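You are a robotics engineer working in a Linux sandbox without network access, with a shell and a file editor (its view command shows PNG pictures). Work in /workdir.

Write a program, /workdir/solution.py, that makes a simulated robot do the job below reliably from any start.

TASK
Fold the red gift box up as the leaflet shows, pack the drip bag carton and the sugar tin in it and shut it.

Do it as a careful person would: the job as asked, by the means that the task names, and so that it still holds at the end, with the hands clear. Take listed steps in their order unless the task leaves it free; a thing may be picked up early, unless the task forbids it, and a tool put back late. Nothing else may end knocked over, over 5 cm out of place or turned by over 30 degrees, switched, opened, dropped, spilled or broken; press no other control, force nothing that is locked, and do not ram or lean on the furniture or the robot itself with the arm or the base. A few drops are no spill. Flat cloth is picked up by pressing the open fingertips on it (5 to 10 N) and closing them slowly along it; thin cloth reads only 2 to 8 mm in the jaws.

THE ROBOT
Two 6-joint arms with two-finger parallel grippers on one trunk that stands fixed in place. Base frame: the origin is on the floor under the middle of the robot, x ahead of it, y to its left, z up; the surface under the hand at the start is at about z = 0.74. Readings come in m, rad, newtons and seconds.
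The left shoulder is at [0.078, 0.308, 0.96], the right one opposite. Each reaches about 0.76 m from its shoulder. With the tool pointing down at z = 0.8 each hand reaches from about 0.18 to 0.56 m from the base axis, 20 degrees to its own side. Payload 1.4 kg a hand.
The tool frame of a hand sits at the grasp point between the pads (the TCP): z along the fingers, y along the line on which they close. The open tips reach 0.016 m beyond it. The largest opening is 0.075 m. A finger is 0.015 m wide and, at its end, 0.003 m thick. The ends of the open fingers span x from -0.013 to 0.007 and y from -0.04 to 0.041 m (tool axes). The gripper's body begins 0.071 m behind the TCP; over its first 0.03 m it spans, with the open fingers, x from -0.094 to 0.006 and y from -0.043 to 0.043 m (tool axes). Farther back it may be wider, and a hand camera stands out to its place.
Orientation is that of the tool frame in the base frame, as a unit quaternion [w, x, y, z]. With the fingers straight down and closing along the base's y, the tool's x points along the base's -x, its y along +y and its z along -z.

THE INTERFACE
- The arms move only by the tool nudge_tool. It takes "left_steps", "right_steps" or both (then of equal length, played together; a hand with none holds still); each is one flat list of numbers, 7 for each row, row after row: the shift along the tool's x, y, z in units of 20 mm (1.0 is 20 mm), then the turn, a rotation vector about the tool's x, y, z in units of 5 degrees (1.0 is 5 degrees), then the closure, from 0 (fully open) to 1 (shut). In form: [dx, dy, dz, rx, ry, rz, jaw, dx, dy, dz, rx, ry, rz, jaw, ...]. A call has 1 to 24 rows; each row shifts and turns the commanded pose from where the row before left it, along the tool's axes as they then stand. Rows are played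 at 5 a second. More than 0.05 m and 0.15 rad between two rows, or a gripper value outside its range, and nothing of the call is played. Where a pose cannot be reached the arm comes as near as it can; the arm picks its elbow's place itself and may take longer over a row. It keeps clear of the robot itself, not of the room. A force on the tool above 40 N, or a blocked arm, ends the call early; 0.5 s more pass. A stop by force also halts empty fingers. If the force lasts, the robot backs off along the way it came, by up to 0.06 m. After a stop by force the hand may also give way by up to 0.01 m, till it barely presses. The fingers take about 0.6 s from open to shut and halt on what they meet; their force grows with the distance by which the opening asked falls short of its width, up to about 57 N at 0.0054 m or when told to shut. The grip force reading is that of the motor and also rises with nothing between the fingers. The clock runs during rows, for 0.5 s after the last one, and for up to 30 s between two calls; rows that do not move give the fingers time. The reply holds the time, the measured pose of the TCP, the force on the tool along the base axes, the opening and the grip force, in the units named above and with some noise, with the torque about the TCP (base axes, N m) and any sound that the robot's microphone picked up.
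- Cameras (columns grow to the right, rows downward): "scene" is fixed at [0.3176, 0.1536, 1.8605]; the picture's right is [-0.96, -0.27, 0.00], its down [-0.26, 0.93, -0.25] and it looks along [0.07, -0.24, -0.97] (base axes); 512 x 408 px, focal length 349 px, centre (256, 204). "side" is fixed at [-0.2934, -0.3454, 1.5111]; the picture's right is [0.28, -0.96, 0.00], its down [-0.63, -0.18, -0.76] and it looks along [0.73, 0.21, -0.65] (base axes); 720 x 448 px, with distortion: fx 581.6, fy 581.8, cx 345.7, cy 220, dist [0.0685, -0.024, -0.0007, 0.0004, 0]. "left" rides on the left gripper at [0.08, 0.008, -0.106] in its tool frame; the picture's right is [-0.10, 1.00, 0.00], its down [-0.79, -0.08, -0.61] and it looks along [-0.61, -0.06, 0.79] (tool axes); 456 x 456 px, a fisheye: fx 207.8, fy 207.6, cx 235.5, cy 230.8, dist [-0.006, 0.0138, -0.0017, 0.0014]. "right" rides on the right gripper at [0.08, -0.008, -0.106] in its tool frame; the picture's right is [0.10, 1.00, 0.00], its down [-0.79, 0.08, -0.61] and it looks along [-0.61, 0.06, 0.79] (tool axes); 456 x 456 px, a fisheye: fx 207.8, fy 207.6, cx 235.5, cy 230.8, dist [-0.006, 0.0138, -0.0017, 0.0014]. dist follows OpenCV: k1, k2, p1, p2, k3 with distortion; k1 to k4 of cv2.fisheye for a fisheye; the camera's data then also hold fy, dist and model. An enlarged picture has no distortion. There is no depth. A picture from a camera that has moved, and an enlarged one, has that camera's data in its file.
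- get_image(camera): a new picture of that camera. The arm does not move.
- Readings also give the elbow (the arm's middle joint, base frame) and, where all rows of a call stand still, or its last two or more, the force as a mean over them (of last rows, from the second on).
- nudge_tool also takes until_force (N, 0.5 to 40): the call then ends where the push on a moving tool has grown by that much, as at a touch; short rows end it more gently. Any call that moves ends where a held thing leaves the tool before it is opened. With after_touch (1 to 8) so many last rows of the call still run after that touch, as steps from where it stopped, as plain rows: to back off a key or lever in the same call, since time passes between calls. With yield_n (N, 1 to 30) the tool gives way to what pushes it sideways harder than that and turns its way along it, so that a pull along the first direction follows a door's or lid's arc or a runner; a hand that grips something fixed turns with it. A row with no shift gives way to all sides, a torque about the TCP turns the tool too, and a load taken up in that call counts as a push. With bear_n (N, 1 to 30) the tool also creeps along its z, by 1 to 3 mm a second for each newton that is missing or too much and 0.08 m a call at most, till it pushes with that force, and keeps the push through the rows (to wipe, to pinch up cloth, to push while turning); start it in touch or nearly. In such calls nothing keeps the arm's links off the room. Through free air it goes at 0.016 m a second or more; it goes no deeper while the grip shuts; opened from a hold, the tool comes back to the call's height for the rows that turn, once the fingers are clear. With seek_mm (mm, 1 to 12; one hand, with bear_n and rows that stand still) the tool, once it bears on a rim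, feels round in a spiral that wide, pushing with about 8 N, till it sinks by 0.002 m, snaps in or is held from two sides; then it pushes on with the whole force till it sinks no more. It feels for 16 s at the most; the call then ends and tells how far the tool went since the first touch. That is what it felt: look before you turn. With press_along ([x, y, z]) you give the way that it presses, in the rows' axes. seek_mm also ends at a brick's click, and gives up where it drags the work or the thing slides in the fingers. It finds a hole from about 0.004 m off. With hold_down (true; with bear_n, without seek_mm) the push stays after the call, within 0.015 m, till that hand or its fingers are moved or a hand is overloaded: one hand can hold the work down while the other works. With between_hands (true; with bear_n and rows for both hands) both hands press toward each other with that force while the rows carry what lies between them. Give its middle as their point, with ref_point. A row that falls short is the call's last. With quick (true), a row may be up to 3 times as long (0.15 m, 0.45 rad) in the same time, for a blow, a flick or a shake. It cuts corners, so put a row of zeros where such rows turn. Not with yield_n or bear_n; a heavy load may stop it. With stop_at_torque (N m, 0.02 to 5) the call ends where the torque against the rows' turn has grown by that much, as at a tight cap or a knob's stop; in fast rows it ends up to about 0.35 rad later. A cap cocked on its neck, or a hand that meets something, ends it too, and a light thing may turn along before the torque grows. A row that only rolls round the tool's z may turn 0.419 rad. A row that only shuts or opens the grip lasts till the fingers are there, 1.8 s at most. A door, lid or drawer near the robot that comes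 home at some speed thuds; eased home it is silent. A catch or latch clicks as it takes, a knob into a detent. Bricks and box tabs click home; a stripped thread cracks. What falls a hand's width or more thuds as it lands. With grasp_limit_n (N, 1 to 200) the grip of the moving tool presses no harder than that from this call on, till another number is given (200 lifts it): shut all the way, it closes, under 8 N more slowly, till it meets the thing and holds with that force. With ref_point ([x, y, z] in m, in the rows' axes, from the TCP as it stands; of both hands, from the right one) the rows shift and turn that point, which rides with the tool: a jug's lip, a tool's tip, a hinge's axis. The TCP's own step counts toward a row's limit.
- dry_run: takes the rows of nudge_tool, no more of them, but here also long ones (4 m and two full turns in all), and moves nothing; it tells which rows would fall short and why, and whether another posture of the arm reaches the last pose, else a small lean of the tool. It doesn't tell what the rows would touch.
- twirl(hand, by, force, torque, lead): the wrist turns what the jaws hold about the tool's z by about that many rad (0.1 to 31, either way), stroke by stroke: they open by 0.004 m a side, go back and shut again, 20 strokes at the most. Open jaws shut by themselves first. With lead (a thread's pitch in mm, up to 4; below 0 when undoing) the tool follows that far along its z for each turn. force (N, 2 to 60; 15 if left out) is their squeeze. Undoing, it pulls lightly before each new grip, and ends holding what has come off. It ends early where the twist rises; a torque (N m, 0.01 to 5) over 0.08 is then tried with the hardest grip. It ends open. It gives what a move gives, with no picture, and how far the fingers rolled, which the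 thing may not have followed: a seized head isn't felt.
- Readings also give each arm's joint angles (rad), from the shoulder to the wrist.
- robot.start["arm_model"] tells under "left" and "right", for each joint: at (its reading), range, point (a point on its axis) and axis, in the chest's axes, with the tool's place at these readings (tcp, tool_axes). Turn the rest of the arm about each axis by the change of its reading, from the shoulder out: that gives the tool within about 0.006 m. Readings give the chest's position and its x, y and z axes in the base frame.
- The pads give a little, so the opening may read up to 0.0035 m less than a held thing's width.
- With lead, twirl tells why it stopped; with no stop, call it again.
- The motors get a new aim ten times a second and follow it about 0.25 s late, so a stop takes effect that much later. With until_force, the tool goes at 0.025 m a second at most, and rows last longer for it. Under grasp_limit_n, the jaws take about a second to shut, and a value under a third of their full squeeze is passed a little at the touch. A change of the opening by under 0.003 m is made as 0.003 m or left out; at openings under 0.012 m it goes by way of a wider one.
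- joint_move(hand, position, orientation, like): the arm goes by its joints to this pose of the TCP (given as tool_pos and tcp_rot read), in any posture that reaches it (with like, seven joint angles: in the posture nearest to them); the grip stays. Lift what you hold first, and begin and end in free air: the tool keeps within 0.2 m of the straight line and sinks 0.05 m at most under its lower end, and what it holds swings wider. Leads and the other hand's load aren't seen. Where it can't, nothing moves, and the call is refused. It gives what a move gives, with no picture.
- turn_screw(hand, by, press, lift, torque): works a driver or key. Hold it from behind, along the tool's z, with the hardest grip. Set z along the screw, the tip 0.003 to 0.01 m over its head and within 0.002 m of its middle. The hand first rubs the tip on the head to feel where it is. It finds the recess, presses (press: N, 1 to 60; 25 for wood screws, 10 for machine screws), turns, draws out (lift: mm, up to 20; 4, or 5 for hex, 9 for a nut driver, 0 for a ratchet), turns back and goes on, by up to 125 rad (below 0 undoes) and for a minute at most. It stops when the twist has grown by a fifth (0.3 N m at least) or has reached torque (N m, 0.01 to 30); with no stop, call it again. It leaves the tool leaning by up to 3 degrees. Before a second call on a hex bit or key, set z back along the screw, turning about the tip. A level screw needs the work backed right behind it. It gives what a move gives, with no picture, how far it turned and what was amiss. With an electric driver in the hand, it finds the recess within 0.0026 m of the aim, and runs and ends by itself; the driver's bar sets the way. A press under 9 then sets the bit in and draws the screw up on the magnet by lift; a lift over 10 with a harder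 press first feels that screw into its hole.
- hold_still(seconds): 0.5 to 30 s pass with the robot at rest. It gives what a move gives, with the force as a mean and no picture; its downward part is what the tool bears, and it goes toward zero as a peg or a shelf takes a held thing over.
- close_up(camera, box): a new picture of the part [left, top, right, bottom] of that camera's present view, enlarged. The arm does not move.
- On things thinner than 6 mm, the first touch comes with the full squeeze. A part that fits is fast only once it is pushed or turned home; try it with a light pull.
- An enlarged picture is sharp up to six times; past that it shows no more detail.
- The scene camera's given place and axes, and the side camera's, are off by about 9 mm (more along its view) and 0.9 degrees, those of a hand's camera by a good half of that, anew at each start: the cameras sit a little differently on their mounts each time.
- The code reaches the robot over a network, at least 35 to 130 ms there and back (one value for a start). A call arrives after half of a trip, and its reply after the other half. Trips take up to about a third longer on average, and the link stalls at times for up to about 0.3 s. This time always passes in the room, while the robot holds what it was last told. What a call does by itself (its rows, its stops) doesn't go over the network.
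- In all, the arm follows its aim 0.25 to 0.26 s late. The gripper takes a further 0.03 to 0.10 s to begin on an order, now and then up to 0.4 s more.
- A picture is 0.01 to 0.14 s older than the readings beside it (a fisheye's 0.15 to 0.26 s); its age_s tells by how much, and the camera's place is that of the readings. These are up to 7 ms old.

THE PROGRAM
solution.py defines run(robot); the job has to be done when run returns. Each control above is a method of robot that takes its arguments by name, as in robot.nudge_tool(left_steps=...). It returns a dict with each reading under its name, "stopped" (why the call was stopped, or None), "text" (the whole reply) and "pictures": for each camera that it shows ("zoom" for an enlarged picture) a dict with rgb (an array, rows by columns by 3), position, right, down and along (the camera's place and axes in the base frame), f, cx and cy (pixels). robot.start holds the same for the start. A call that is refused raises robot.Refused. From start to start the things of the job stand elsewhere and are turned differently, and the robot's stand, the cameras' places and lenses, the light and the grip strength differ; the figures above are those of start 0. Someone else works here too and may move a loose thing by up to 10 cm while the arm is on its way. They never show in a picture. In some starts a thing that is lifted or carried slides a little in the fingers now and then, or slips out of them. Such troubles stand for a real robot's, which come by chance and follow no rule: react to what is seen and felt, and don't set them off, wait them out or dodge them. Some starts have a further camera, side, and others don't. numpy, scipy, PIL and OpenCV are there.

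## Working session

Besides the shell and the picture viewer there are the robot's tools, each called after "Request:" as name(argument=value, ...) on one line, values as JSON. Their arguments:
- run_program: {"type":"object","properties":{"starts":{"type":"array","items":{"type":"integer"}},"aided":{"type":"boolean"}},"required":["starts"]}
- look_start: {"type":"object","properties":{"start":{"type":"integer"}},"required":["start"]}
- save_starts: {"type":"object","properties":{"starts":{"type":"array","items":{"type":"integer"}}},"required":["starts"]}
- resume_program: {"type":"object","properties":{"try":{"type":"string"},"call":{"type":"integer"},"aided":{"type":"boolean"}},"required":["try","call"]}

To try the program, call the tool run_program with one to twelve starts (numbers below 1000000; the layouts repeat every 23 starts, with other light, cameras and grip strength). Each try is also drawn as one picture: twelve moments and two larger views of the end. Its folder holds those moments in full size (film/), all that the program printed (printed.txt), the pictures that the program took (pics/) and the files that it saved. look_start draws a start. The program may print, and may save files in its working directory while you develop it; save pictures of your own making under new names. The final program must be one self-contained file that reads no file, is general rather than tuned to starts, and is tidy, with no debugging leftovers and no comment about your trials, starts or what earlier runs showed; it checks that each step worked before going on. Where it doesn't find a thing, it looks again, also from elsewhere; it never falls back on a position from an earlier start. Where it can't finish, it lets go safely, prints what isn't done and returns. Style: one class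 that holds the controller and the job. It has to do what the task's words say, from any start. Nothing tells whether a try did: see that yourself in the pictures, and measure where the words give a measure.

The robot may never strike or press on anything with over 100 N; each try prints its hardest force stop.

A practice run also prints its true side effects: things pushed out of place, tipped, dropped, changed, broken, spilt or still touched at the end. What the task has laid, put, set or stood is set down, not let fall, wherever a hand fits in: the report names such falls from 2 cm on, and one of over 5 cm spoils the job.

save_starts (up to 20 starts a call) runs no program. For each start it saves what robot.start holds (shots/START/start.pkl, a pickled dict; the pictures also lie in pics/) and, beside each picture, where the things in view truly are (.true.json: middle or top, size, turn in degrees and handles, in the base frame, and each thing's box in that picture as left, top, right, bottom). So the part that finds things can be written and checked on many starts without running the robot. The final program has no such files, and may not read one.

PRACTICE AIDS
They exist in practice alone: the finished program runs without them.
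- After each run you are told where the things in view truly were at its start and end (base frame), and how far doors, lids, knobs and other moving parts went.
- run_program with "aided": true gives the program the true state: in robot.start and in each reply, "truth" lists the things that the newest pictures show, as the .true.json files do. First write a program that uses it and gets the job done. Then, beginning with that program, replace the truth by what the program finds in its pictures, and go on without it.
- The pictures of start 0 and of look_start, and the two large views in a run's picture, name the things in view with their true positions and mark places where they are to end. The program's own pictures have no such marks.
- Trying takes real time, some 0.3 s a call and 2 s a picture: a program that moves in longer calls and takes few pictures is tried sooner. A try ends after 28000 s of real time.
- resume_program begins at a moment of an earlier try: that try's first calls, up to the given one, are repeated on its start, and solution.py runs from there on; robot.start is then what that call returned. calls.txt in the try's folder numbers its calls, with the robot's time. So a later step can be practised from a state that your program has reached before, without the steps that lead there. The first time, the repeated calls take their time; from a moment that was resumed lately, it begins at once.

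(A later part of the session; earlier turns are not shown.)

Request:
resume_program(try="110_start208", call=369, aided=true)

```text
start 208: the program ran to its end; ended at 1312 s after 133 calls; force stops 1, the hardest at 40 N; side effects: none; picture: runs/117_start208/film.png
truly, at the start (base frame, m): red gift box middle [0.446, -0.007, 0.742], turned -59.0 degrees; drip bag carton middle [0.507, 0.315, 0.749], turned -146.0 degrees; red gift box inside top [0.45, -0.005, 0.743], turned -59.0 degrees; sugar tin middle [0.461, -0.354, 0.749], turned -160.0 degrees; red gift box left inner wall middle [0.348, 0.154, 0.742], turned to 0.0 degrees (shut 90.0, open 0.0); red gift box left wall top middle [0.365, 0.127, 0.742], turned to 0.0 degrees (shut 90.0, open 0.0); red gift box left front ear middle [0.317, 0.048, 0.742], turned to -0.0 degrees (shut 90.0, open 0.0); red gift box left outer wall middle [0.382, 0.098, 0.742], turned to -0.0 degrees (shut 90.0, open 0.0); red gift box right front ear middle [0.435, -0.146, 0.742], turned to -0.0 degrees (shut 90.0, open 0.0); red gift box front wall middle [0.375, -0.05, 0.742], turned to 0.0 degrees (shut 90.0, open 0.0); red gift box left back ear middle [0.457, 0.133, 0.742], turned to 0.0 degrees (shut 90.0, open 0.0); red gift box right outer wall middle [0.51, -0.112, 0.742], turned to -0.0 degrees (shut 90.0, open 0.0); red gift box right wall top middle [0.527, -0.14, 0.742], turned to 0.0 degrees (shut 90.0, open 0.0); red gift box right inner wall middle [0.544, -0.168, 0.742], turned to 0.0 degrees (shut 90.0, open 0.0); red gift box back wall middle [0.518, 0.037, 0.742], turned to -0.0 degrees (shut 90.0, open 0.0); red gift box left lid wing middle [0.534, 0.168, 0.742], turned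 to 0.0 degrees (shut 90.0, open 0.0)
truly, at the end (base frame, m): red gift box middle [0.405, 0.003, 0.742], turned -88.0 degrees; drip bag carton middle [0.539, 0.366, 0.749], turned -146.0 degrees; red gift box inside top [0.409, 0.004, 0.743], turned -88.0 degrees; sugar tin middle [0.461, -0.354, 0.749], turned -160.0 degrees; red gift box left inner wall middle [0.399, 0.191, 0.751], turned to 0.1 degrees (shut 90.0, open 0.0); red gift box left wall top middle [0.4, 0.159, 0.747], turned to 0.5 degrees (shut 90.0, open 0.0); red gift box left lid wing middle [0.489, 0.11, 0.843], turned to 0.1 degrees (shut 90.0, open 0.0); red gift box right lid wing middle [0.497, -0.097, 0.843], turned to -0.1 degrees (shut 90.0, open 0.0); red gift box right wall top middle [0.408, -0.087, 0.801], turned to 93.6 degrees (shut 90.0, open 0.0); red gift box left outer wall middle [0.401, 0.126, 0.745], turned to 5.0 degrees (shut 90.0, open 0.0); red gift box right front ear middle [0.378, -0.088, 0.771], turned to 89.5 degrees (shut 90.0, open 0.0); red gift box right outer wall middle [0.409, -0.09, 0.772], turned to 89.5 degrees (shut 90.0, open 0.0); red gift box left front ear middle [0.371, 0.092, 0.771], turned to 91.1 degrees (shut 90.0, open 0.0); red gift box left back ear middle [0.435, 0.104, 0.771], turned to 67.5 degrees (shut 90.0, open 0.0); red gift box right inner wall middle [0.408, -0.083, 0.771], turned to 85.7 degrees (shut 90.0, open 0.0); red gift box right back ear middle [0.44, -0.085, 0.771], turned to 89.5 degrees (shut 90.0, open 0.0)
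truly, parts that move: red gift box left inner wall turns from 90 (shut) to 0 (open) degrees: 0 at the start, 0 to 0.2 on the way, 0.1 at the end; red gift box left wall top turns from 90 (shut) to 0 (open) degrees: 0 at the start, 0 to 0.9 on the way, 0.5 at the end; red gift box left front ear turns from 90 (shut) to 0 (open) degrees: -0 at the start, -0 to 141.8 on the way, 91.1 at the end; red gift box left outer wall turns from 90 (shut) to 0 (open) degrees: -0 at the start, -0 to 5 on the way, 5 at the end; red gift box right front ear turns from 90 (shut) to 0 (open) degrees: -0 at the start, -0 to 147.8 on the way, 89.5 at the end; red gift box front wall turns from 90 (shut) to 0 (open) degrees: 0 at the start, 0 to 90.1 on the way, 88.6 at the end; red gift box left back ear turns from 90 (shut) to 0 (open) degrees: 0 at the start, 0 to 90.1 on the way, 67.5 at the end; red gift box right outer wall turns from 90 (shut) to 0 (open) degrees: -0 at the start, -0 to 98.8 on the way, 89.5 at the end
right side: the side does not roll over
right side: the tabs are not home
```

```bash
cd /workdir && cat runs/117_start208/log.txt | sed 's/  */ /g; s/\[ /[/g' | grep -E "=|STOP|HEARD|>>" | grep -v ' -8 11\]' | cut -c1-120 | head -30
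```

```text
[375] start dbox [1 -1 0 0 0] LBE=90 RFE=92 RI=33 RT=1
>> fold_side 
[377] l [-35 8 4] e[2 -3 0] F[0 0 -15] o0 front=89
[380] r [147 -8 36] e[-9 -4 3] F[3 -1 3] o2 dbox [-1 0 0 0 0] RI=-0 RO=40 RT=12
[381] r [183 -8 50] e[8 -5 7] F[-10 7 -10] o3 dbox [84 -5 0 3 0] front=86 LBE=48 LFE=74 RI=2 RO=77 RT=-27
[382] r [116 -8 66] e[34 9 -10] F[-11 2 -5] o58 dbox [81 0 0 4 0] back=73 front=84 RBE=100 RFE=135 RI=18 RO=93 RT=-19
[383] r [88 -8 47] e[50 23 1] F[-19 8 -19] o51 dbox [70 7 0 6 0] back=71 LBE=52 RBE=102 RFE=148 RI=32 RT=-27
 STOPPED 384 stopped in row 6 (left hand): the force on the tool passed its limit at 40 N (the readings are from after t
[387] r [86 -8 39] e[12 18 9] F[-5 2 -10] o34 dbox [24 25 0 -8 0] back=72 front=77 LBE=67 LFE=136 LO=5 RBE=116 RFE=131 R
[388] l [-35 8 4] e[-10 7 2] F[2 -1 -2] o11 dbox [22 24 0 -9 0] back=71 front=63 LFE=141 RBE=122 RFE=110 RI=4 RO=99
[389] r [86 -8 39] e[1 7 6] F[-2 1 -3] o46 dbox [9 11 0 -4 0] front=67 RBE=89 RFE=92 RI=32 RO=81 RT=-14
[391] l [-392 -63 221] e[0 1 -1] F[0 0 1] o74 dbox [-18 3 1 -5 1] back=72 front=73 LFE=91 RI=34 RO=67
[392] r [398 -66 221] e[3 -1 2] F[-1 1 -2] o74 dbox [-19 2 0 -5 0] RI=32 RO=54
 LOOK LBE=91/67
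>> turn_box 
[401] pinch 2.3 dbox [1 -4 0 0 0] front=90
 LOOK LBE=91/67
[410] dbox [1 -1 0 0 0] back=74 front=88
>> fold_side 1
[414] r [116 -8 66] e[-5 1 3] F[1 -1 1] o57 RI=38 RO=90 RT=-12
[415] r [88 -8 47] e[2 -1 -3] F[0 -1 -3] o50 RBE=92 RI=94 RT=23
[416] r [85 -8 33] e[-1 -4 -4] F[-5 0 -28] o46 RBE=88 RI=95 RO=87 RT=35
[417] dwell RI=88 RT=41
[418] r [86 -8 39] e[-2 -14 -6] F[0 1 -3] o29 back=75 RI=102 RO=89 RT=46
[420] r [87 -8 26] e[-5 -12 -3] F[1 2 -4] o24 RI=112
[451] r [90 -8 75] e[-1 -1 2] F[0 1 -1] o30 dbox [2 1 0 1 0] RBE=88 RI=72 RO=55 RT=36
[456] r [88 2 63] e[-4 -2 -2] F[1 0 -22] o0 back=82 RBE=92 RI=81
[457] r [88 2 93] e[-1 -1 2] F[0 1 -1] o0 RBE=89 RI=72
 LOOK LBE=92/68
>> fold_side 2
```

```bash
cd /workdir && cat src/i_sides.py && diff old/src_110/i_sides.py src/i_sides.py | head -5; cat main10.tmp
```

```text
    # ------------------------------------------------------------ ears and side walls

    def sided(self, arm, camera, toward, lean):
        """A turn of the right hand at the box's right side, or its mirror image for the left."""
        return self.hand(*[90 + (90 - angle) * arm.sign for angle in (camera, toward)], lean)

    def beside(self, arm, x, y, z):
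        """A point of the box frame, with x toward this arm's side."""
        return self.at(-arm.sign * x, y, z)

    def expect(self, arm, **angles):
        self.box.update({f'{arm.name} {name}'.replace('_', ' '): angle for name, angle in angles.items()})

    def stand_by(self, arm, height=110):
        self.move(arm, *self.rise(arm, height), way(self.beside(arm, 200, -20, height + 10)))

    def hold_floor(self, arm, press=15, brace=0):
        p, R = self.beside(arm, 35, 8, HALF + 3), self.sided(arm, -15, -30, 37)
        self.hold_down(arm, p, R, (brace * arm.sign, 0, -press), 100)

    def ear_turn(self, arm, wall, angle=0):
        if wall == 'front':
            return self.sided(arm, -158, 3, 32)
        return self.sided(arm, *[np.interp(angle, [0, 80], ends) for ends in ((-113, -158), (-20, -48), (63, 42))])

    def ear_is_in(self, arm, wall):
        return self.box[f'{arm.name} {wall} ear'] >= 72

    def fold_ears(self, attempt, arm):
        self.hold_floor(self.other(arm))
        for wall, sign in (('back', 1), ('front', -1)):
            if not self.ear_is_in(arm, wall):
                self.move(arm, *self.reach(arm, self.beside(arm, 115, 112 * sign, 18), self.ear_turn(arm, wall)),
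                          way(self.beside(arm, 119, 65 * sign, 16), step=12))
                self.overfold(arm, f'{arm.name} {wall} ear', 36, 69 * sign, lambda a: self.ear_turn(arm, wall, a),
                              start=-5, goal=150 + 5 * attempt, force=1.5, dwell=5)

    def is_plumb(self, wall):
        """A wall that leans in is in the way of the sides' tops. One that leans out holds its ears too high."""
        return 84.5 < self.box[wall] < 90.5

    def elbow_room(self, arm):
        """How much bare table there is behind the box on an arm's side."""
        return (self.bare_table * stamp(table_grid(0), oblong(300, 200) + self.beside(arm, 330, 270, 0)[:2])).sum()

    def set_walls(self, attempt):
        """Nudges the walls upright. Each kind of nudge is corrected by what came of it the last time."""
        arm = max(self.arms, key=self.elbow_room)
        self.hold_floor(self.other(arm))
        for wall in ('back', 'front'):
            now = self.box[wall]
            if wall in self.nudged:
                self.nudge_aims[wall, self.nudged.pop(wall)] += np.clip(87.5 - now, -2.5, 2.5)
            if self.is_plumb(wall):
                continue
            face = np.sign(88 - now)
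            radius, aside, *turn = NUDGES[wall, face]

            def touching(angle, force=0.):
                return self.against(wall, angle, radius, -arm.sign * aside, self.sided(arm, *turn), force, 4, face)

            clear = touching(now - 18 * face)
            self.move(arm, *self.reach(arm, clear.p, clear.R))
            self.trace(arm, [touching(now - 5 * face)] + [touching(self.nudge_aims[wall, face], 1.2 + 1.2 * face)] * 5)
            self.move(arm, clear, way(clear.p - 80 * clear.R[:, 2], step=20))
            self.box[wall], self.nudged[wall] = 88, face

    def across_side(self, arm, x, z, lean, opening, force=(0, 0), step=7):
        """A waypoint that puts the inner finger's tip at a place in the side wall's cross section."""
        R = rz(self.box['yaw']) @ ry(-arm.sign * lean) @ tool(-90, -90, 28)
        p = self.beside(arm, x + opening / 2 * cos(lean), -8, z - opening / 2 * sin(lean))
        return way(p, R, opening, self.along(-arm.sign * force[0], 0, force[1]), step)

    def under_side(self, arm, *angles, inset=0):
        radii = np.interp(angles, [10, 20, 35, 50], [108, 103, 99, 97]) - inset
        return [self.across_side(arm, 96 + r * cos(a), r * sin(a), 38, max(0, a - 35), (-sin(a), cos(a)))
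                for a, r in zip(angles, radii)]

    def over_side(self, arm, angle, radius, push, draw=0):
        """A waypoint that bends a side's upper part to this slope, about the top of its upright outer wall."""
        x, z = 93 + radius * cos(angle) + 2 * sin(angle), 59 + radius * sin(angle) - 2 * cos(angle)
        lean, above = np.interp(angle, [180, 220, 245], [38, 24, 8]), angle < 180
        force = (draw * cos(angle) - push * sin(angle)) * above, push * cos(angle) + draw * sin(angle)
        return self.across_side(arm, x, z, lean, max((99 - x) / cos(lean), 50 * above), force, 5)

    def curl(self, arm):
        return self.box[f'{arm.name} top'] + self.box[f'{arm.name} inner']

    def slant_side(self, attempt, arm):
        self.hold_floor(self.other(arm), 21, 3)
        self.lift_edge(arm, f'{arm.name} outer', 123, -40, -90, 28, 8.2 + min(attempt, 3))
        self.expect(arm, top=5, inner=8)

    def fold_side(self, attempt, arm):
        if self.box[f'{arm.name} outer'] < 80 or not self.clicked:
            self.clicked = False
            self.roll_side(attempt, arm)
            self.latch_side(arm)
        self.seat_side(arm)

    def roll_side(self, attempt, arm):
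        self.hold_floor(self.other(arm))
        if self.box[f'{arm.name} outer'] < 30:
            self.raise_side(arm)
        if self.curl(arm) < 60:
            self.curl_side(arm)
        else:
            self.erect_side(arm)
        if attempt:
            self.iron_side(arm)
        self.expect(arm, outer=51, top=55, inner=63)
        self.move(arm, *[self.over_side(arm, angle, 25, 5.7) for angle in (191, 206, 220)])
        if norm(cross(self.felt(arm) - arm.p, self.along(0, 1))) > 15:
            raise Setback('the side does not roll over')
        self.wait(8)
        self.move(arm, *[self.over_side(arm, *point, 4, 2) for point in ((225, 32), (235, 36), (245, 36))])

    def raise_side(self, arm):
        """Scoops a slanting side up. A side that is bent is taken near its foot, as its end would fold away."""
        angles, curl = (10, 20, 35, 50, 65, 80, 92, 100, 80, 60, 45, 35), self.curl(arm)
        inset = np.interp(angles, [10, 55], [np.clip(curl - 15, 0, 55), 50 * (curl > 22)])
        above = self.across_side(arm, 235, 20, 38, 0, step=20)
        self.move(arm, *self.over(arm, above.p, above.R, 0, 70), above)
        self.move(arm, self.across_side(arm, 235, 6, 38, 0, step=12),
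                  self.across_side(arm, 208 - inset[0], 6, 38, 0, step=5), *self.under_side(arm, *angles, inset=inset))
        self.expect(arm, outer=48)

    def curl_side(self, arm):
        """Pushes a half raised side upright and bends it over the ears."""
        start = self.under_side(arm, 30)[0]
        if norm(arm.p - start.p) > 30:
            self.move(arm, *self.reach(arm, start.p + self.along(-40 * arm.sign, 0), start.R), start)
        self.move(arm, *self.under_side(arm, 35, 50, 65, 80, 92, inset=13))
        self.move(arm, *[self.over_side(arm, angle, 25, push) for angle, push in np.linspace((105, 2), (177, 4.5), 6)])

    def erect_side(self, arm):
        """Pushes a curled side upright with the outer finger, while the inner one passes over it."""
        points = [self.across_side(arm, 96 + 48 * cos(angle) - 60 * cos(38), 48 * sin(angle) + 60 * sin(38), 38, 60)
                  for angle in (32, 45, 60, 75, 90)]
        self.move(arm, *self.reach(arm, points[0].p, points[0].R, 60), *points,
                  self.across_side(arm, 73, 80, 58, 44, (-2, 0), 5))

    def iron_side(self, arm):
        """Presses the ridge flat with the inner finger's pad, or a crease that is already soft takes all the bend."""
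        self.move(arm, self.across_side(arm, 73, 54, 58, 44, (-3, -2), 5),
                  self.across_side(arm, 73, 52, 58, 44, (-7, -29), 5))
        self.wait(8)

    def latch_side(self, arm):
        """Squeezes a side's tabs over their slots, and draws them in with a light grip.

        The hand is canted a little, so that the inner finger bears on the foot of the inner wall.
        """
        self.move(self.other(arm), way(force=-4 * UP, step=10))
        for cant, press in ((-3, 21), (-3, 29), (-5, 31), (0, 31)):
            self.move(arm, self.across_side(arm, 66, 11, 0, 31, (0, -3), 4), way(rest=2))
            self.move(arm, *[self.across_side(arm, x, 11, lean, gap, step=4)
                             for x, lean, gap in ((74, 0, 22), (82, 0, 14), (90, cant, 0))],
                      way(rest=5), grasp_limit_n=200)
            if self.gap(arm) < 4.5:
                raise Setback('the inner wall is not between the fingers')
            off = dot(self.felt(arm) - arm.p, self.along(1, 0)) * self.along(1, 0)
            for share in (1, .8, .62, .43) if self.gap(arm) < 11 else ():
                self.move(arm, way(force=-press * UP, step=8, rest=4), grasp_limit_n=share * press)
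            self.move(arm, way(arm.p + off, step=12))
            if self.clicked:
                break
        self.move(arm, way(opening=30, rest=5))
        self.move(arm, way(arm.p + 64 * UP, step=12), grasp_limit_n=200)
        self.box.update(x=self.box['x'] + off[0], y=self.box['y'] + off[1])

    def seat_side(self, arm):
        """Presses a side's tabs home by its ridge."""
        ridge = self.beside(arm, 88, 0, 61)
        self.move(arm, *self.over(arm, ridge, self.sided(arm, -130, -60, 20), 0, 85), way(ridge + 14 * UP, rest=3))
        self.settle(arm)
        self.move(arm, way(arm.p - 13 * UP, step=4), way(force=-23 * UP, step=6))
        missed = self.felt(arm)[2] < ridge[2] - 14
        self.move(arm, way(step=10), way(arm.p + 30 * UP, step=10))
        if missed or not self.clicked:
            raise Setback('the tabs are not home')
        self.latched.add(arm.name)
        self.expect(arm, outer=90, top=90, inner=90, front_ear=90, back_ear=90)
98c98
<             self.roll_side(arm)
---
>             self.roll_side(attempt, arm)
102c102
watch('fold_side','let_go')
def main(robot):
    s=begin(robot,'111_start208/c347'); s.robot.n=369
    for a in s.arms: s.adopt_reading(a)
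    s.cheat(); s.look(); s.tell('start')
    s.achieve('right side', lambda: 'right' in s.latched, s.fold_side, s.right, attempts=3, check=s.realign)
```

```bash
cd /workdir && cat src/l_job.py
```

```text
    # ------------------------------------------------------------ the job

    def let_go(self):
        """Ends all pushing and gripping, and takes the hands away."""
        for _ in range(3):
            try:
                for arm in self.arms:
                    self.move(arm, way(opening=min(self.gap(arm) + 12, WIDE), rest=3), grasp_limit_n=200)
                self.park(*self.arms)
                break
            except Setback as setback:
                print(f'letting go: {setback}')
        for arm in self.arms:
            self.adopt_reading(arm)

    def achieve(self, goal, reached, step, *args, check=None, attempts=4):
        """Takes a step and looks at what came of it, till its goal is reached."""
        for attempt in range(attempts):
            if reached():
                return
            try:
                step(attempt, *args)
                self.park(*sorted(self.arms, key=lambda arm: norm(arm.force)))
            except Setback as setback:
                print(f'{goal}: {setback}')
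                if "robot's body" in str(setback):
                    self.home['x'] = max(self.home['x'], min(self.box['x'] + 14, 440))
                self.let_go()
            (check or self.look)()
        if not reached():
            raise Trouble(f'{goal} failed {attempts} times')

    def choose_home(self, width, least):
        """Picks the place where the box is worked on: near the robot, but with the table under this much of it."""
        x = np.arange(least, 451.)
        inside = look_up(self.table, [[(ahead, y) for ahead in x] for y in (-width / 2, width / 2)]).min(0)
        self.home = dict(x=x[np.minimum(inside, 56).argmax()], y=0, z=self.box['z'], yaw=-90)

    def prepare(self):
        self.hover(*HOVERS[0])
        self.calibrate(FIRST_STATIONS)
        self.hover(*HOVERS[0])
        self.bare_table, whole = find_table(self.view_from(None), self.box['z'])
        self.table = 4 * cv2.distanceTransform(whole, cv2.DIST_L2, 5)
        self.obstacles = find_obstacles(whole > self.bare_table, self.box)
        self.choose_home(460, 400)
        self.hind, self.fore = self.arms if cos(self.box['yaw']) > 0 else self.arms[::-1]
        side = self.hind.sign
        sideways = dict(self.box, x=max(self.home['x'], 420), y=-50 * side, yaw=90 - 90 * side)
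        self.sideways, = self.sidestep([sideways], [1], side * np.arange(0, 61, 10))
        for thing in (CARTON, TIN):
            self.make_handy(thing)
        self.achieve('sliding the flat box within reach', lambda: self.lies_at(self.sideways, 15, 6), self.drag_blank,
                     check=self.find_blank, attempts=9)
        self.calibrate(SECOND_STATIONS)

    def check_thing(self, thing):
        if not self.spot(thing, None, self.places[thing.name][0]):
            self.find_thing(thing)

    def make_handy(self, thing):
        self.find_thing(thing)
        self.achieve(f'putting the {thing.name} aside', lambda: self.is_handy(thing), self.put_aside, thing,
                     check=lambda: self.check_thing(thing), attempts=6)

    def is_home(self):
        return self.lies_at(self.home, 22, 8) and self.box['x'] > self.home['x'] - 10

    def bring_home(self):
        self.achieve('turning the box', self.is_home, self.turn_box)

    def realign(self):
        self.look()
        self.bring_home()

    def fold_walls(self):
        self.achieve('slanting the lid', lambda: self.height('tuck') > 16, self.slant_lid)
        self.achieve('raising the front wall', lambda: self.box['front'] > 52, self.raise_front)
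        self.achieve('creasing the front wall', lambda: self.box['front'] > 86, self.push_front_over)
        self.achieve('slanting the lid', lambda: self.height('tuck') > 10, self.slant_lid)
        self.achieve('raising the back wall', lambda: self.box['back'] > 35, self.draw_back_up)
        self.achieve('creasing the back wall', lambda: self.box['back'] > 86, self.push_back_over)

    def fold_sides(self):
        walls = ('front', 'back')
        self.bring_home()
        for arm in self.arms:
            self.achieve(f'folding the {arm.name} ears', lambda: all(self.ear_is_in(arm, wall) for wall in walls),
                         self.fold_ears, arm, check=self.realign)
        self.achieve('setting the walls upright', lambda: all(map(self.is_plumb, walls)), self.set_walls,
                     check=self.realign, attempts=7)
        for arm in (self.right, self.left):
            self.bring_home()
            self.achieve(f'slanting the {arm.name} side', lambda: self.height(f'{arm.name} inner') > 9,
                         self.slant_side, arm, check=self.realign, attempts=6)
            self.achieve(f'folding the {arm.name} side', lambda: arm.name in self.latched, self.fold_side, arm,
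                         check=self.realign, attempts=6)

    def pack(self):
        self.choose_home(100, 405)
        self.bring_home()
        for thing, level in ((CARTON, 0), (TIN, THING_HEIGHT)):
            self.make_handy(thing)
            self.achieve(f'packing the {thing.name}', lambda: self.is_packed(thing), self.put_in, thing, level,
                         check=lambda: (self.realign(), self.check_thing(thing)), attempts=6)

    def ready_lid(self):
        self.achieve('raising the lid and folding the tuck flap',
                     lambda: is_tucked(self.box) or self.box['lid'] < 30 and self.box['tuck'] > 42, self.fold_tuck)

    def shut(self):
        for arm in self.arms:
            self.achieve(f'folding the {arm.name} wing', lambda: self.box[f'{arm.name} wing'] > 88, self.fold_wing, arm,
                         check=self.realign, attempts=6)
        self.ready_lid()
        self.achieve('shutting the lid', lambda: is_shut(self.box), self.shut_lid,
                     check=lambda: (self.look(), self.ready_lid()))

    def work(self):
        stages = [('the walls are not up', self.prepare), ('the walls are not up', self.fold_walls),
                  ('the sides are not folded', self.fold_sides), ('the things are not packed', self.pack),
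                  ('the lid is not shut', self.shut)]
        for done, (_, stage) in enumerate(stages):
            try:
                stage()
            except (Trouble, Setback, self.robot.Refused) as why:
                print(f'Not finished ({why}):', ', '.join(dict(stages[done:])))
                self.let_go()
                return
        print('The box is folded, packed and shut.')


def run(robot):
    GiftPacker(robot).work()
```

```bash
cd /workdir && ls runs/117_start208 runs/117_start208/film; head -c 5000 runs/117_start208/log.txt; cat dev.py
```

```text
runs/117_start208:
c375.pkl
c398.pkl
c410.pkl
c469.pkl
calls.txt
film
film.png
log.txt
look12.pkl
look13.pkl
look14.pkl
look15.pkl
look16.pkl
pics
printed.txt
solution.py

runs/117_start208/film:
00_943s.png
01_993s.png
02_993s.png
03_1047s.png
04_1104s.png
05_1104s.png
06_1163s.png
07_1163s.png
08_1228s.png
09_1292s.png
10_1292s.png
11_1312s.png
[375] start dbox [ 1 -1  0  0  0] LBE=90 RFE=92 RI=33 RT=1
[375]   
>> fold_side 
[377] l [-35   8   4] e[ 2 -3  0] F[  0   0 -15] o0  front=89
[378] r [235  -8  20] e[-3 -4 -2] F[ 1 -1  2] o0  
[380] r [147  -8  36] e[-9 -4  3] F[ 3 -1  3] o2 dbox [-1  0  0  0  0] RI=-0 RO=40 RT=12
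[381] r [183  -8  50] e[ 8 -5  7] F[-10   7 -10] o3 dbox [84 -5  0  3  0] front=86 LBE=48 LFE=74 RI=2 RO=77 RT=-27
[382] r [116  -8  66] e[ 34   9 -10] F[-11   2  -5] o58 dbox [81  0  0  4  0] back=73 front=84 RBE=100 RFE=135 RI=18 RO=93 RT=-19
[383] r [88 -8 47] e[50 23  1] F[-19   8 -19] o51 dbox [70  7  0  6  0] back=71 LBE=52 RBE=102 RFE=148 RI=32 RT=-27
   STOPPED 384 stopped in row 6 (left hand): the force on the tool passed its limit at 40 N (the readings are from after the stop); the commanded pose is now the measured one
[387] r [86 -8 39] e[12 18  9] F[ -5   2 -10] o34 dbox [24 25  0 -8  0] back=72 front=77 LBE=67 LFE=136 LO=5 RBE=116 RFE=131 RI=7 RO=97 RT=-18
[388] l [-35   8   4] e[-10   7   2] F[ 2 -1 -2] o11 dbox [22 24  0 -9  0] back=71 front=63 LFE=141 RBE=122 RFE=110 RI=4 RO=99
[389] r [86 -8 39] e[1 7 6] F[-2  1 -3] o46 dbox [ 9 11  0 -4  0] front=67 RBE=89 RFE=92 RI=32 RO=81 RT=-14
[391] l [-392  -63  221] e[ 0  1 -1] F[0 0 1] o74 dbox [-18   3   1  -5   1] back=72 front=73 LFE=91 RI=34 RO=67
[392] r [398 -66 221] e[ 3 -1  2] F[-1  1 -2] o74 dbox [-19   2   0  -5   0] RI=32 RO=54
  LOOK LBE=91/67
[398]  dbox [ 1 -1  0  0  0] 
>> turn_box 
[401]   pinch 2.3 dbox [ 1 -4  0  0  0] front=90
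  LOOK LBE=91/67
[410]  dbox [ 1 -1  0  0  0] back=74 front=88
>> fold_side 1
[412] l [-35   8   4] e[ 0 -3  1] F[  0   0 -16] o0  
[413] r [183  -8  50] e[-3  0  4] F[ 0  0 -1] o0  
[414] r [116  -8  66] e[-5  1  3] F[ 1 -1  1] o57  RI=38 RO=90 RT=-12
[415] r [88 -8 47] e[ 2 -1 -3] F[ 0 -1 -3] o50  RBE=92 RI=94 RT=23
[416] r [85 -8 33] e[-1 -4 -4] F[ -5   0 -28] o46  RBE=88 RI=95 RO=87 RT=35
[417]   dwell  RI=88 RT=41
[418] r [86 -8 39] e[ -2 -14  -6] F[ 0  1 -3] o29  back=75 RI=102 RO=89 RT=46
[419]   dwell  
[420] r [87 -8 26] e[ -5 -12  -3] F[ 1  2 -4] o24  RI=112
[421] l [-35   8   4] e[-2 -3  0] F[ 1  1 -5] o0  
[422] r [81 -8 11] e[-3 -6  1] F[ 0  2 -2] o31  back=77 RT=44
[423] r [90 -8 11] e[-2 -4  0] F[0 1 0] o9 dbox [0 0 0 1 0] back=78 RBE=90 RFE=90 RI=124 RO=90 RT=56
[424] r [90 -8 11] e[-5 -4  0] F[  0   1 -21] o9  back=79 RI=122 RT=58
[425] r [90 -8 11] e[-5 -4 -1] F[  0   1 -21] o9  
[426] r [90 -8 11] e[-5 -4 -1] F[  0   1 -21] o9  back=80 RI=120 RT=59
[427] r [90 -8 11] e[-4 -4 -6] F[  1  -1 -18] o10 dbox [1 0 0 1 0] 
[428] r [88 -8 11] e[ 2 -5 -7] F[ 0 -1  3] o10  RI=120
[429] r [81 -8 11] e[-2 -5 -3] F[1 0 2] o31  RI=110 RO=89 RT=48
[430] r [90 -8 11] e[-1 -5 -2] F[1 0 1] o9 dbox [1 1 1 1 1] RI=122 RO=90 RT=58
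[431] r [90 -8 11] e[-3 -7 -7] F[  1   0 -26] o9 dbox [0 1 0 1 0] RI=119 RT=60
[432] r [90 -8 11] e[-2 -7 -7] F[  1   0 -26] o9  
[433] r [90 -8 11] e[-2 -7 -7] F[  1   0 -26] o9  back=81 RI=118 RT=62
[434] r [90 -8 11] e[-4 -6 -7] F[  1   0 -25] o10 dbox [1 1 0 1 0] 
[435] r [89 -8 11] e[ 1 -5 -6] F[ 1 -1  4] o10  
[436] r [81 -8 11] e[-1 -4 -4] F[ 1 -1  2] o31  RI=108 RO=89 RT=50
[437] r [90 -8 11] e[-2 -5 -2] F[1 0 1] o9 dbox [1 2 2 1 1] RI=120 RO=90 RT=59
[438] r [90 -8 11] e[-3 -8 -9] F[  1  -1 -26] o10 dbox [0 1 0 0 0] RI=119 RT=61
[439] r [90 -8 11] e[-3 -8 -9] F[  1   0 -26] o10  
[440] r [90 -8 11] e[ -3  -8 -11] F[  1  -1 -26] o10  RI=118 RT=62
[441] r [90 -8 11] e[ -2  -8 -11] F[  1  -1 -25] o10  
[442] r [88 -8 11] e[ 0 -7 -6] F[1 0 3] o10 dbox [0 1 1 0 0] 
[443] r [81 -8 11] e[-2 -5 -2] F[1 0 1] o31 dbox [0 1 0 0 0] RI=108 RO=89 RT=50
[444] r [90 -8 11] e[ 0 -4 -2] F[0 0 1] o8 dbox [1 1 0 0 0] RI=122 RO=90 RT=57
[445] r [90 -8 11] e[-2 -7 -7] F[  1  -1 -28] o8  RI=120 RT=60
[446] r [90 -8 11] e[-2 -7 -7] F[  1  -1 -28] o9  
[447] r [90 -8 11] e[-2 -7 -7] F[  1  -1 -28] o9  RI=118 RT=62
[448] r [90 -8 11] e[-3 -7 -8] F[  1  -1 -27] o9 dbox [1 0 0 0 0] RI=115 RT=65
[449] r [90 -8 11] e[ 0 -6 -7] F[ 1 -1  4] o9 dbox [1 1 0 0 0] 
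[450] r [90 -8 11] e[-2 -3 -3] F[ 1 -1  2] o30  RI=113 RO=90 RT=54
[451] r [90 -8 75] e[-1 -1  2] F[ 0  1 -1] o30 dbox [2 1 0 1 0] RBE=88 RI=72 RO=55 RT=36
[452] r [88  0 75] e[ 0 -2 -1] F[0 0 1] o0  
[453] r [88  0 75] e[ 0 -2 -1] F[0 0 1] o0  
[454] r [88  1 76] e[-1 -3 -2] F[0 0 1] o0  
[455] r [88  2 76] e[-1 -1  0] F[0 0 0] o0  
[456] r [88  2 63] e[-4 -2 -2] F[  1   0 -22] o0  back=82 RBE=92 RI=81
[457] r [88  2 93] e[-1 -1  2] F[ 0  1 -1] o0  RBE=89 RI=72
[458] l [-35   8   4] e[ 0 -1  2] F[ 0  0 -1] o12 dbox [3 0 0 1 0] 
[459] r [88  2 93] e[0 0 2] F[ 0  1 -2] o12  
[461] l [-395  -55  221] e[-1 -1  1] F[ 0  0 -1] o73  
[463] r [395 -62 221] e[ 1 -2  2] F[ 0  1 -1] o75  
  LOOK LBE=92/68
[469]  dbox [ 1 -1  0  0  0] 
>> fold_side 2
[471] l [-35   8   4] e[ 0 -2  0] F[  0   0 -15] o0  
[473] r [85 -8 61] e[ 0 -1  0] F[-2  0 -1] o44  RO=90
[474] r [85 -8 33] e[-3 -3 -6] F[ -4  -1 -27] o46  back=83 RBE=91 RO=89 RT=86
[475]   dwell  back=85 RBE=90 RI=69 RT=93
[476] 

# ================================================================ DEV ONLY
import pickle, sys, time, builtins, traceback, glob, copy
sys.path.insert(0, '/workdir')
np.set_printoptions(suppress=True, linewidth=220, precision=1)
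def log(*a):
    with open('log.txt', 'a') as f: builtins.print(*a, file=f)
TN = {'front wall': 'front', 'back wall': 'back', 'lid': 'lid', 'tuck flap': 'tuck'}
for _s in ('left', 'right'):
    for _a, _b in (('front ear', 'front ear'), ('back ear', 'back ear'), ('outer wall', 'outer'), ('wall top', 'top'), ('inner wall', 'inner'), ('lid wing', 'wing')): TN[f'{_s} {_a}'] = f'{_s} {_b}'
def short(n): return ''.join(w[0] for w in n.split()).upper() if ' ' in n else n
class Proxy:
    def __init__(s, robot): s._r = robot; s.n = 0; s.start = robot.start; s.Refused = robot.Refused; s.T = {}; s.heard = []; s.note(robot.start)
    raw = []
    def note(s, r):
        s.raw = s.raw[-3:] + [np.asarray(p['rgb']) for p in r.get('pictures', {}).values()]
        for t in r.get('truth', []): s.T[TN.get(t['name'].replace('red gift box ', ''), t['name'])] = t
        if r.get('stopped'): log('   STOPPED', s.n, r['stopped'])
        for l in r.get('text', '').split('\n'):
            if 'short' in l: log('   SHORT', s.n, l[:5], l[l.find('('):][:90])
            if re.search('click|thud|sound|heard|crack', l): log('   HEARD', s.n, l[:160])
    def __getattr__(s, k):
        def f(**kw):
            s.n += 1; r = getattr(s._r, k)(**kw); s.note(r); return r
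        return f
class Dev(GiftPacker):
    verbose = False
    def angles(s): return {k: t['now'] for k, t in s.robot.T.items() if 'now' in t and k in PANELS}
    def tell(s, *a):
        T = s.robot.T; b = T.get('red gift box'); pose = ''
        if b and hasattr(s, 'gauge'): pose = 'dbox %s' % (np.r_[rz(-s.box['yaw']) @ (np.array(b['centre']) * 1000 + s.gauge[:3] - s.at(0, 0)), wrap(b['yaw'] + s.gauge[3] - s.box['yaw']), b['tilt']].round().astype(int))
        if pose == getattr(s, 'oldpose', ''): pose = ''
        else: s.oldpose = pose
        A = s.angles(); old = getattr(s, 'told', {}); s.told = {k: v if abs(v - old.get(k, 0)) > .9 else old.get(k, 0) for k, v in A.items()}
        log(f'[{s.robot.n}]', *a, pose, ' '.join(f'{short(k)}={v:.0f}' for k, v in sorted(A.items()) if abs(v - old.get(k, 0)) > .9))
    def set_gauge(s):
        b = s.robot.T.get('red gift box')
        if b: s.gauge = np.r_[s.at(0, 0) - np.array(b['centre']) * 1000, wrap(s.box['yaw'] - b['yaw'])]; log('gauge', s.gauge)
    def cheat(s): s.box.update(s.angles())
    def relocate(s):
        b = s.robot.T['red gift box']; x, y, _ = np.array(b['centre']) * 1000 + s.gauge[:3]; s.box.update(x=x, y=y, yaw=b['yaw'] + s.gauge[3]); s.cheat()
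    aid = True; looks = 0
    def calibrate(s, st): super().calibrate(st); s.set_gauge(); s.tell('cal', [len(x.sights) for x in s.sessions], 'real %.0f' % (time.time() - T0))
    def view_from(s, *a):
        v = super().view_from(*a); w = copy.copy(v); w.image = cv2.imencode('.png', s.robot.raw[-1])[1]; s.robot.views = getattr(s.robot, '__dict__').get('views', [])[-11:] + [w]; return v
    def look(s):
        s.robot.views = []; guess = dict(s.box); seen = s.seen = getattr(s, 'seen', None) or dict(s.box); s.looks += 1
        try: super().look()
        finally:
            b = s.robot.T.get('red gift box'); truth = dict(s.box); n = len(s.robot.views); o = f'views={n} ' if n > 3 else ''
            if b:
                x, y, _ = np.array(b['centre']) * 1000 + s.gauge[:3]; truth.update(s.angles(), x=x, y=y, yaw=b['yaw'] + s.gauge[3])
                o += ' '.join(f'{short(k)}={s.box[k]:.0f}/{truth[k]:.0f}' for k in truth if abs(wrap(s.box[k] - truth[k])) > dict(x=3, y=3, yaw=2, front=2.6, back=2.6, lid=4).get(k, 25 if k[-3:] in ('top', 'ner') else 12 if 'wing' in k else 7))
            else: o += '%.0f,%.0f,%.0f ' % (s.box['x'], s.box['y'], s.box['yaw']) + ' '.join(f'{short(k)}={s.box[k]:.0f}' for k in PANELS if abs(s.box[k] - seen[k]) > 2.5)
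            if o: log('  LOOK', o)
            pickle.dump((s.robot.views[-3:], guess, truth, s.goal, seen), open(f'look{s.looks:02}.pkl', 'wb'))
    def spot(s, thing, arm, p):
        ok = super().spot(thing, arm, p); t = s.robot.T.get(thing.name)
        if t and ok:
            p, yaw = s.places[thing.name]; e = np.r_[((p - np.array(t['centre']) * 1000 - s.gauge[:3]) @ rz(t['yaw']))[:2], wrap(yaw - t['yaw'] - s.gauge[3], 180)]
            if abs(e).max() > 5: log('   spot', thing.name[:4], arm and arm.name, e.round())
        if not ok: log('   spot FAILED', thing.name, arm and arm.name)
        return ok
    def achieve(s, goal, reached, step, *a, **k):
        def logged(attempt, *a):
            s.goal = goal; s.save(f'c{s.robot.n}', f'>> {step.__name__} {attempt or ""}'); step(attempt, *a)
        super().achieve(goal, reached, logged, *a, **k)
    def wait(s, t):
        super().wait(t)
        if t > 1: s.tell('  dwell')
    def pinch(s, arm): super().pinch(arm); s.tell('  pinch %.1f' % s.gap(arm))
    def loc(s, p): return rz(-s.box['yaw']) @ (p - s.at(0, 0))
    def order(s, arm):
        r = super().order(arm); m = solve(arm, arm.p, arm.R, arm.q)[1]
        if m > 3 and m > getattr(s, 'miss', (0,))[0]: s.miss = (int(m), arm.name, arm.p.round().tolist(), arm.q.round(2).tolist())
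        return r
    def play(s, plans, **kw):
        ok = super().play(plans, **kw)
        if hasattr(s, 'miss'): log('   IK MISS', s.robot.n, s.miss); del s.miss
        if s.verbose: s.tell(*[f'{a.name[0]} {s.loc(a.p).round().astype(int)} e{(s.loc(s.felt(a)) - s.loc(a.p)).round().astype(int)} F{(rz(-s.box["yaw"]) @ s.push(a)).round().astype(int)} o{s.gap(a):.0f}' for a, _ in plans])
        return ok
    split = False
    def move(s, arm, *points, **kw):
        if not s.split: return super().move(arm, *points, **kw)
        k = next((i for i, p in enumerate(points) if p.step <= s.split), len(points) - 1)
        return all([GiftPacker.move(s, arm, *points[:k + 1], **kw)] + [GiftPacker.move(s, arm, p, **kw) for p in points[k + 1:]])
    def shot(s, p=(0, 0, 40), r=170):
        v = s.side; P = s.at(*p); s.enlarged('side', v, project(v, P), r * v.focus[0] / norm(P - v.p))
    def save(s, name, note='SAVED'):
        d = copy.deepcopy({k: v for k, v in s.__dict__.items() if k not in ('robot', 'reading', 'verbose', 'split')})
        for v in [v for x in d['sessions'] for _, v, _ in x.sights] + [z[0] for a in d['arms'] for z in a.sightings]: v.image = None
        for v in [d['scene'], d['side']] + [a.view for a in d['arms']]:
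            if v: v.image = np.zeros(v.image.shape[:2], bool)
        pickle.dump((d, s.robot.n, s.robot.T), open(f'{name}.pkl', 'wb')); s.tell(''); log(note)
T0 = time.time()
def begin(robot, state=None):
    P = Proxy(robot)
    if state is None:
        s = Dev(P); s.side = make_view(robot.start['pictures']['side']) if 'side' in robot.start['pictures'] else None; return s
    run, name = state.split('/')
    d, P.n, T = pickle.load(open(glob.glob(f'/workdir/runs/{run}*/{name}.pkl')[0], 'rb')); P.T = {**T, **P.T}
    s = Dev.__new__(Dev); s.__dict__.update(d); s.robot = P; s.reading = robot.start; s.seen = dict(s.box)
    if not hasattr(s, 'obstacles'): s.obstacles = np.zeros(s.table.shape, np.float32)
    for a in s.arms:
        if len(a.aim) == 2: a.aim = a.sent = (*a.aim, a.opening)
    return s
def run(robot):
    try: main(robot)
    except Exception: log('\n'.join(l[:150] for l in traceback.format_exc().split('\n') if not l.startswith('    '))[-700:])
def need(s, name, lo, hi):
    v = s.angles()[name]
    if not lo <= v <= hi: s.shot(); raise Trouble(f'{name}={v}')
def watch(*names, split=False):
    for n in names:
        def f(s, *a, _o=getattr(Dev, n), **k):
            s.verbose, s.split = True, split
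            try: return _o(s, *a, **k)
            finally: s.verbose = s.split = False
        f.__name__ = n; setattr(Dev, n, f)
```

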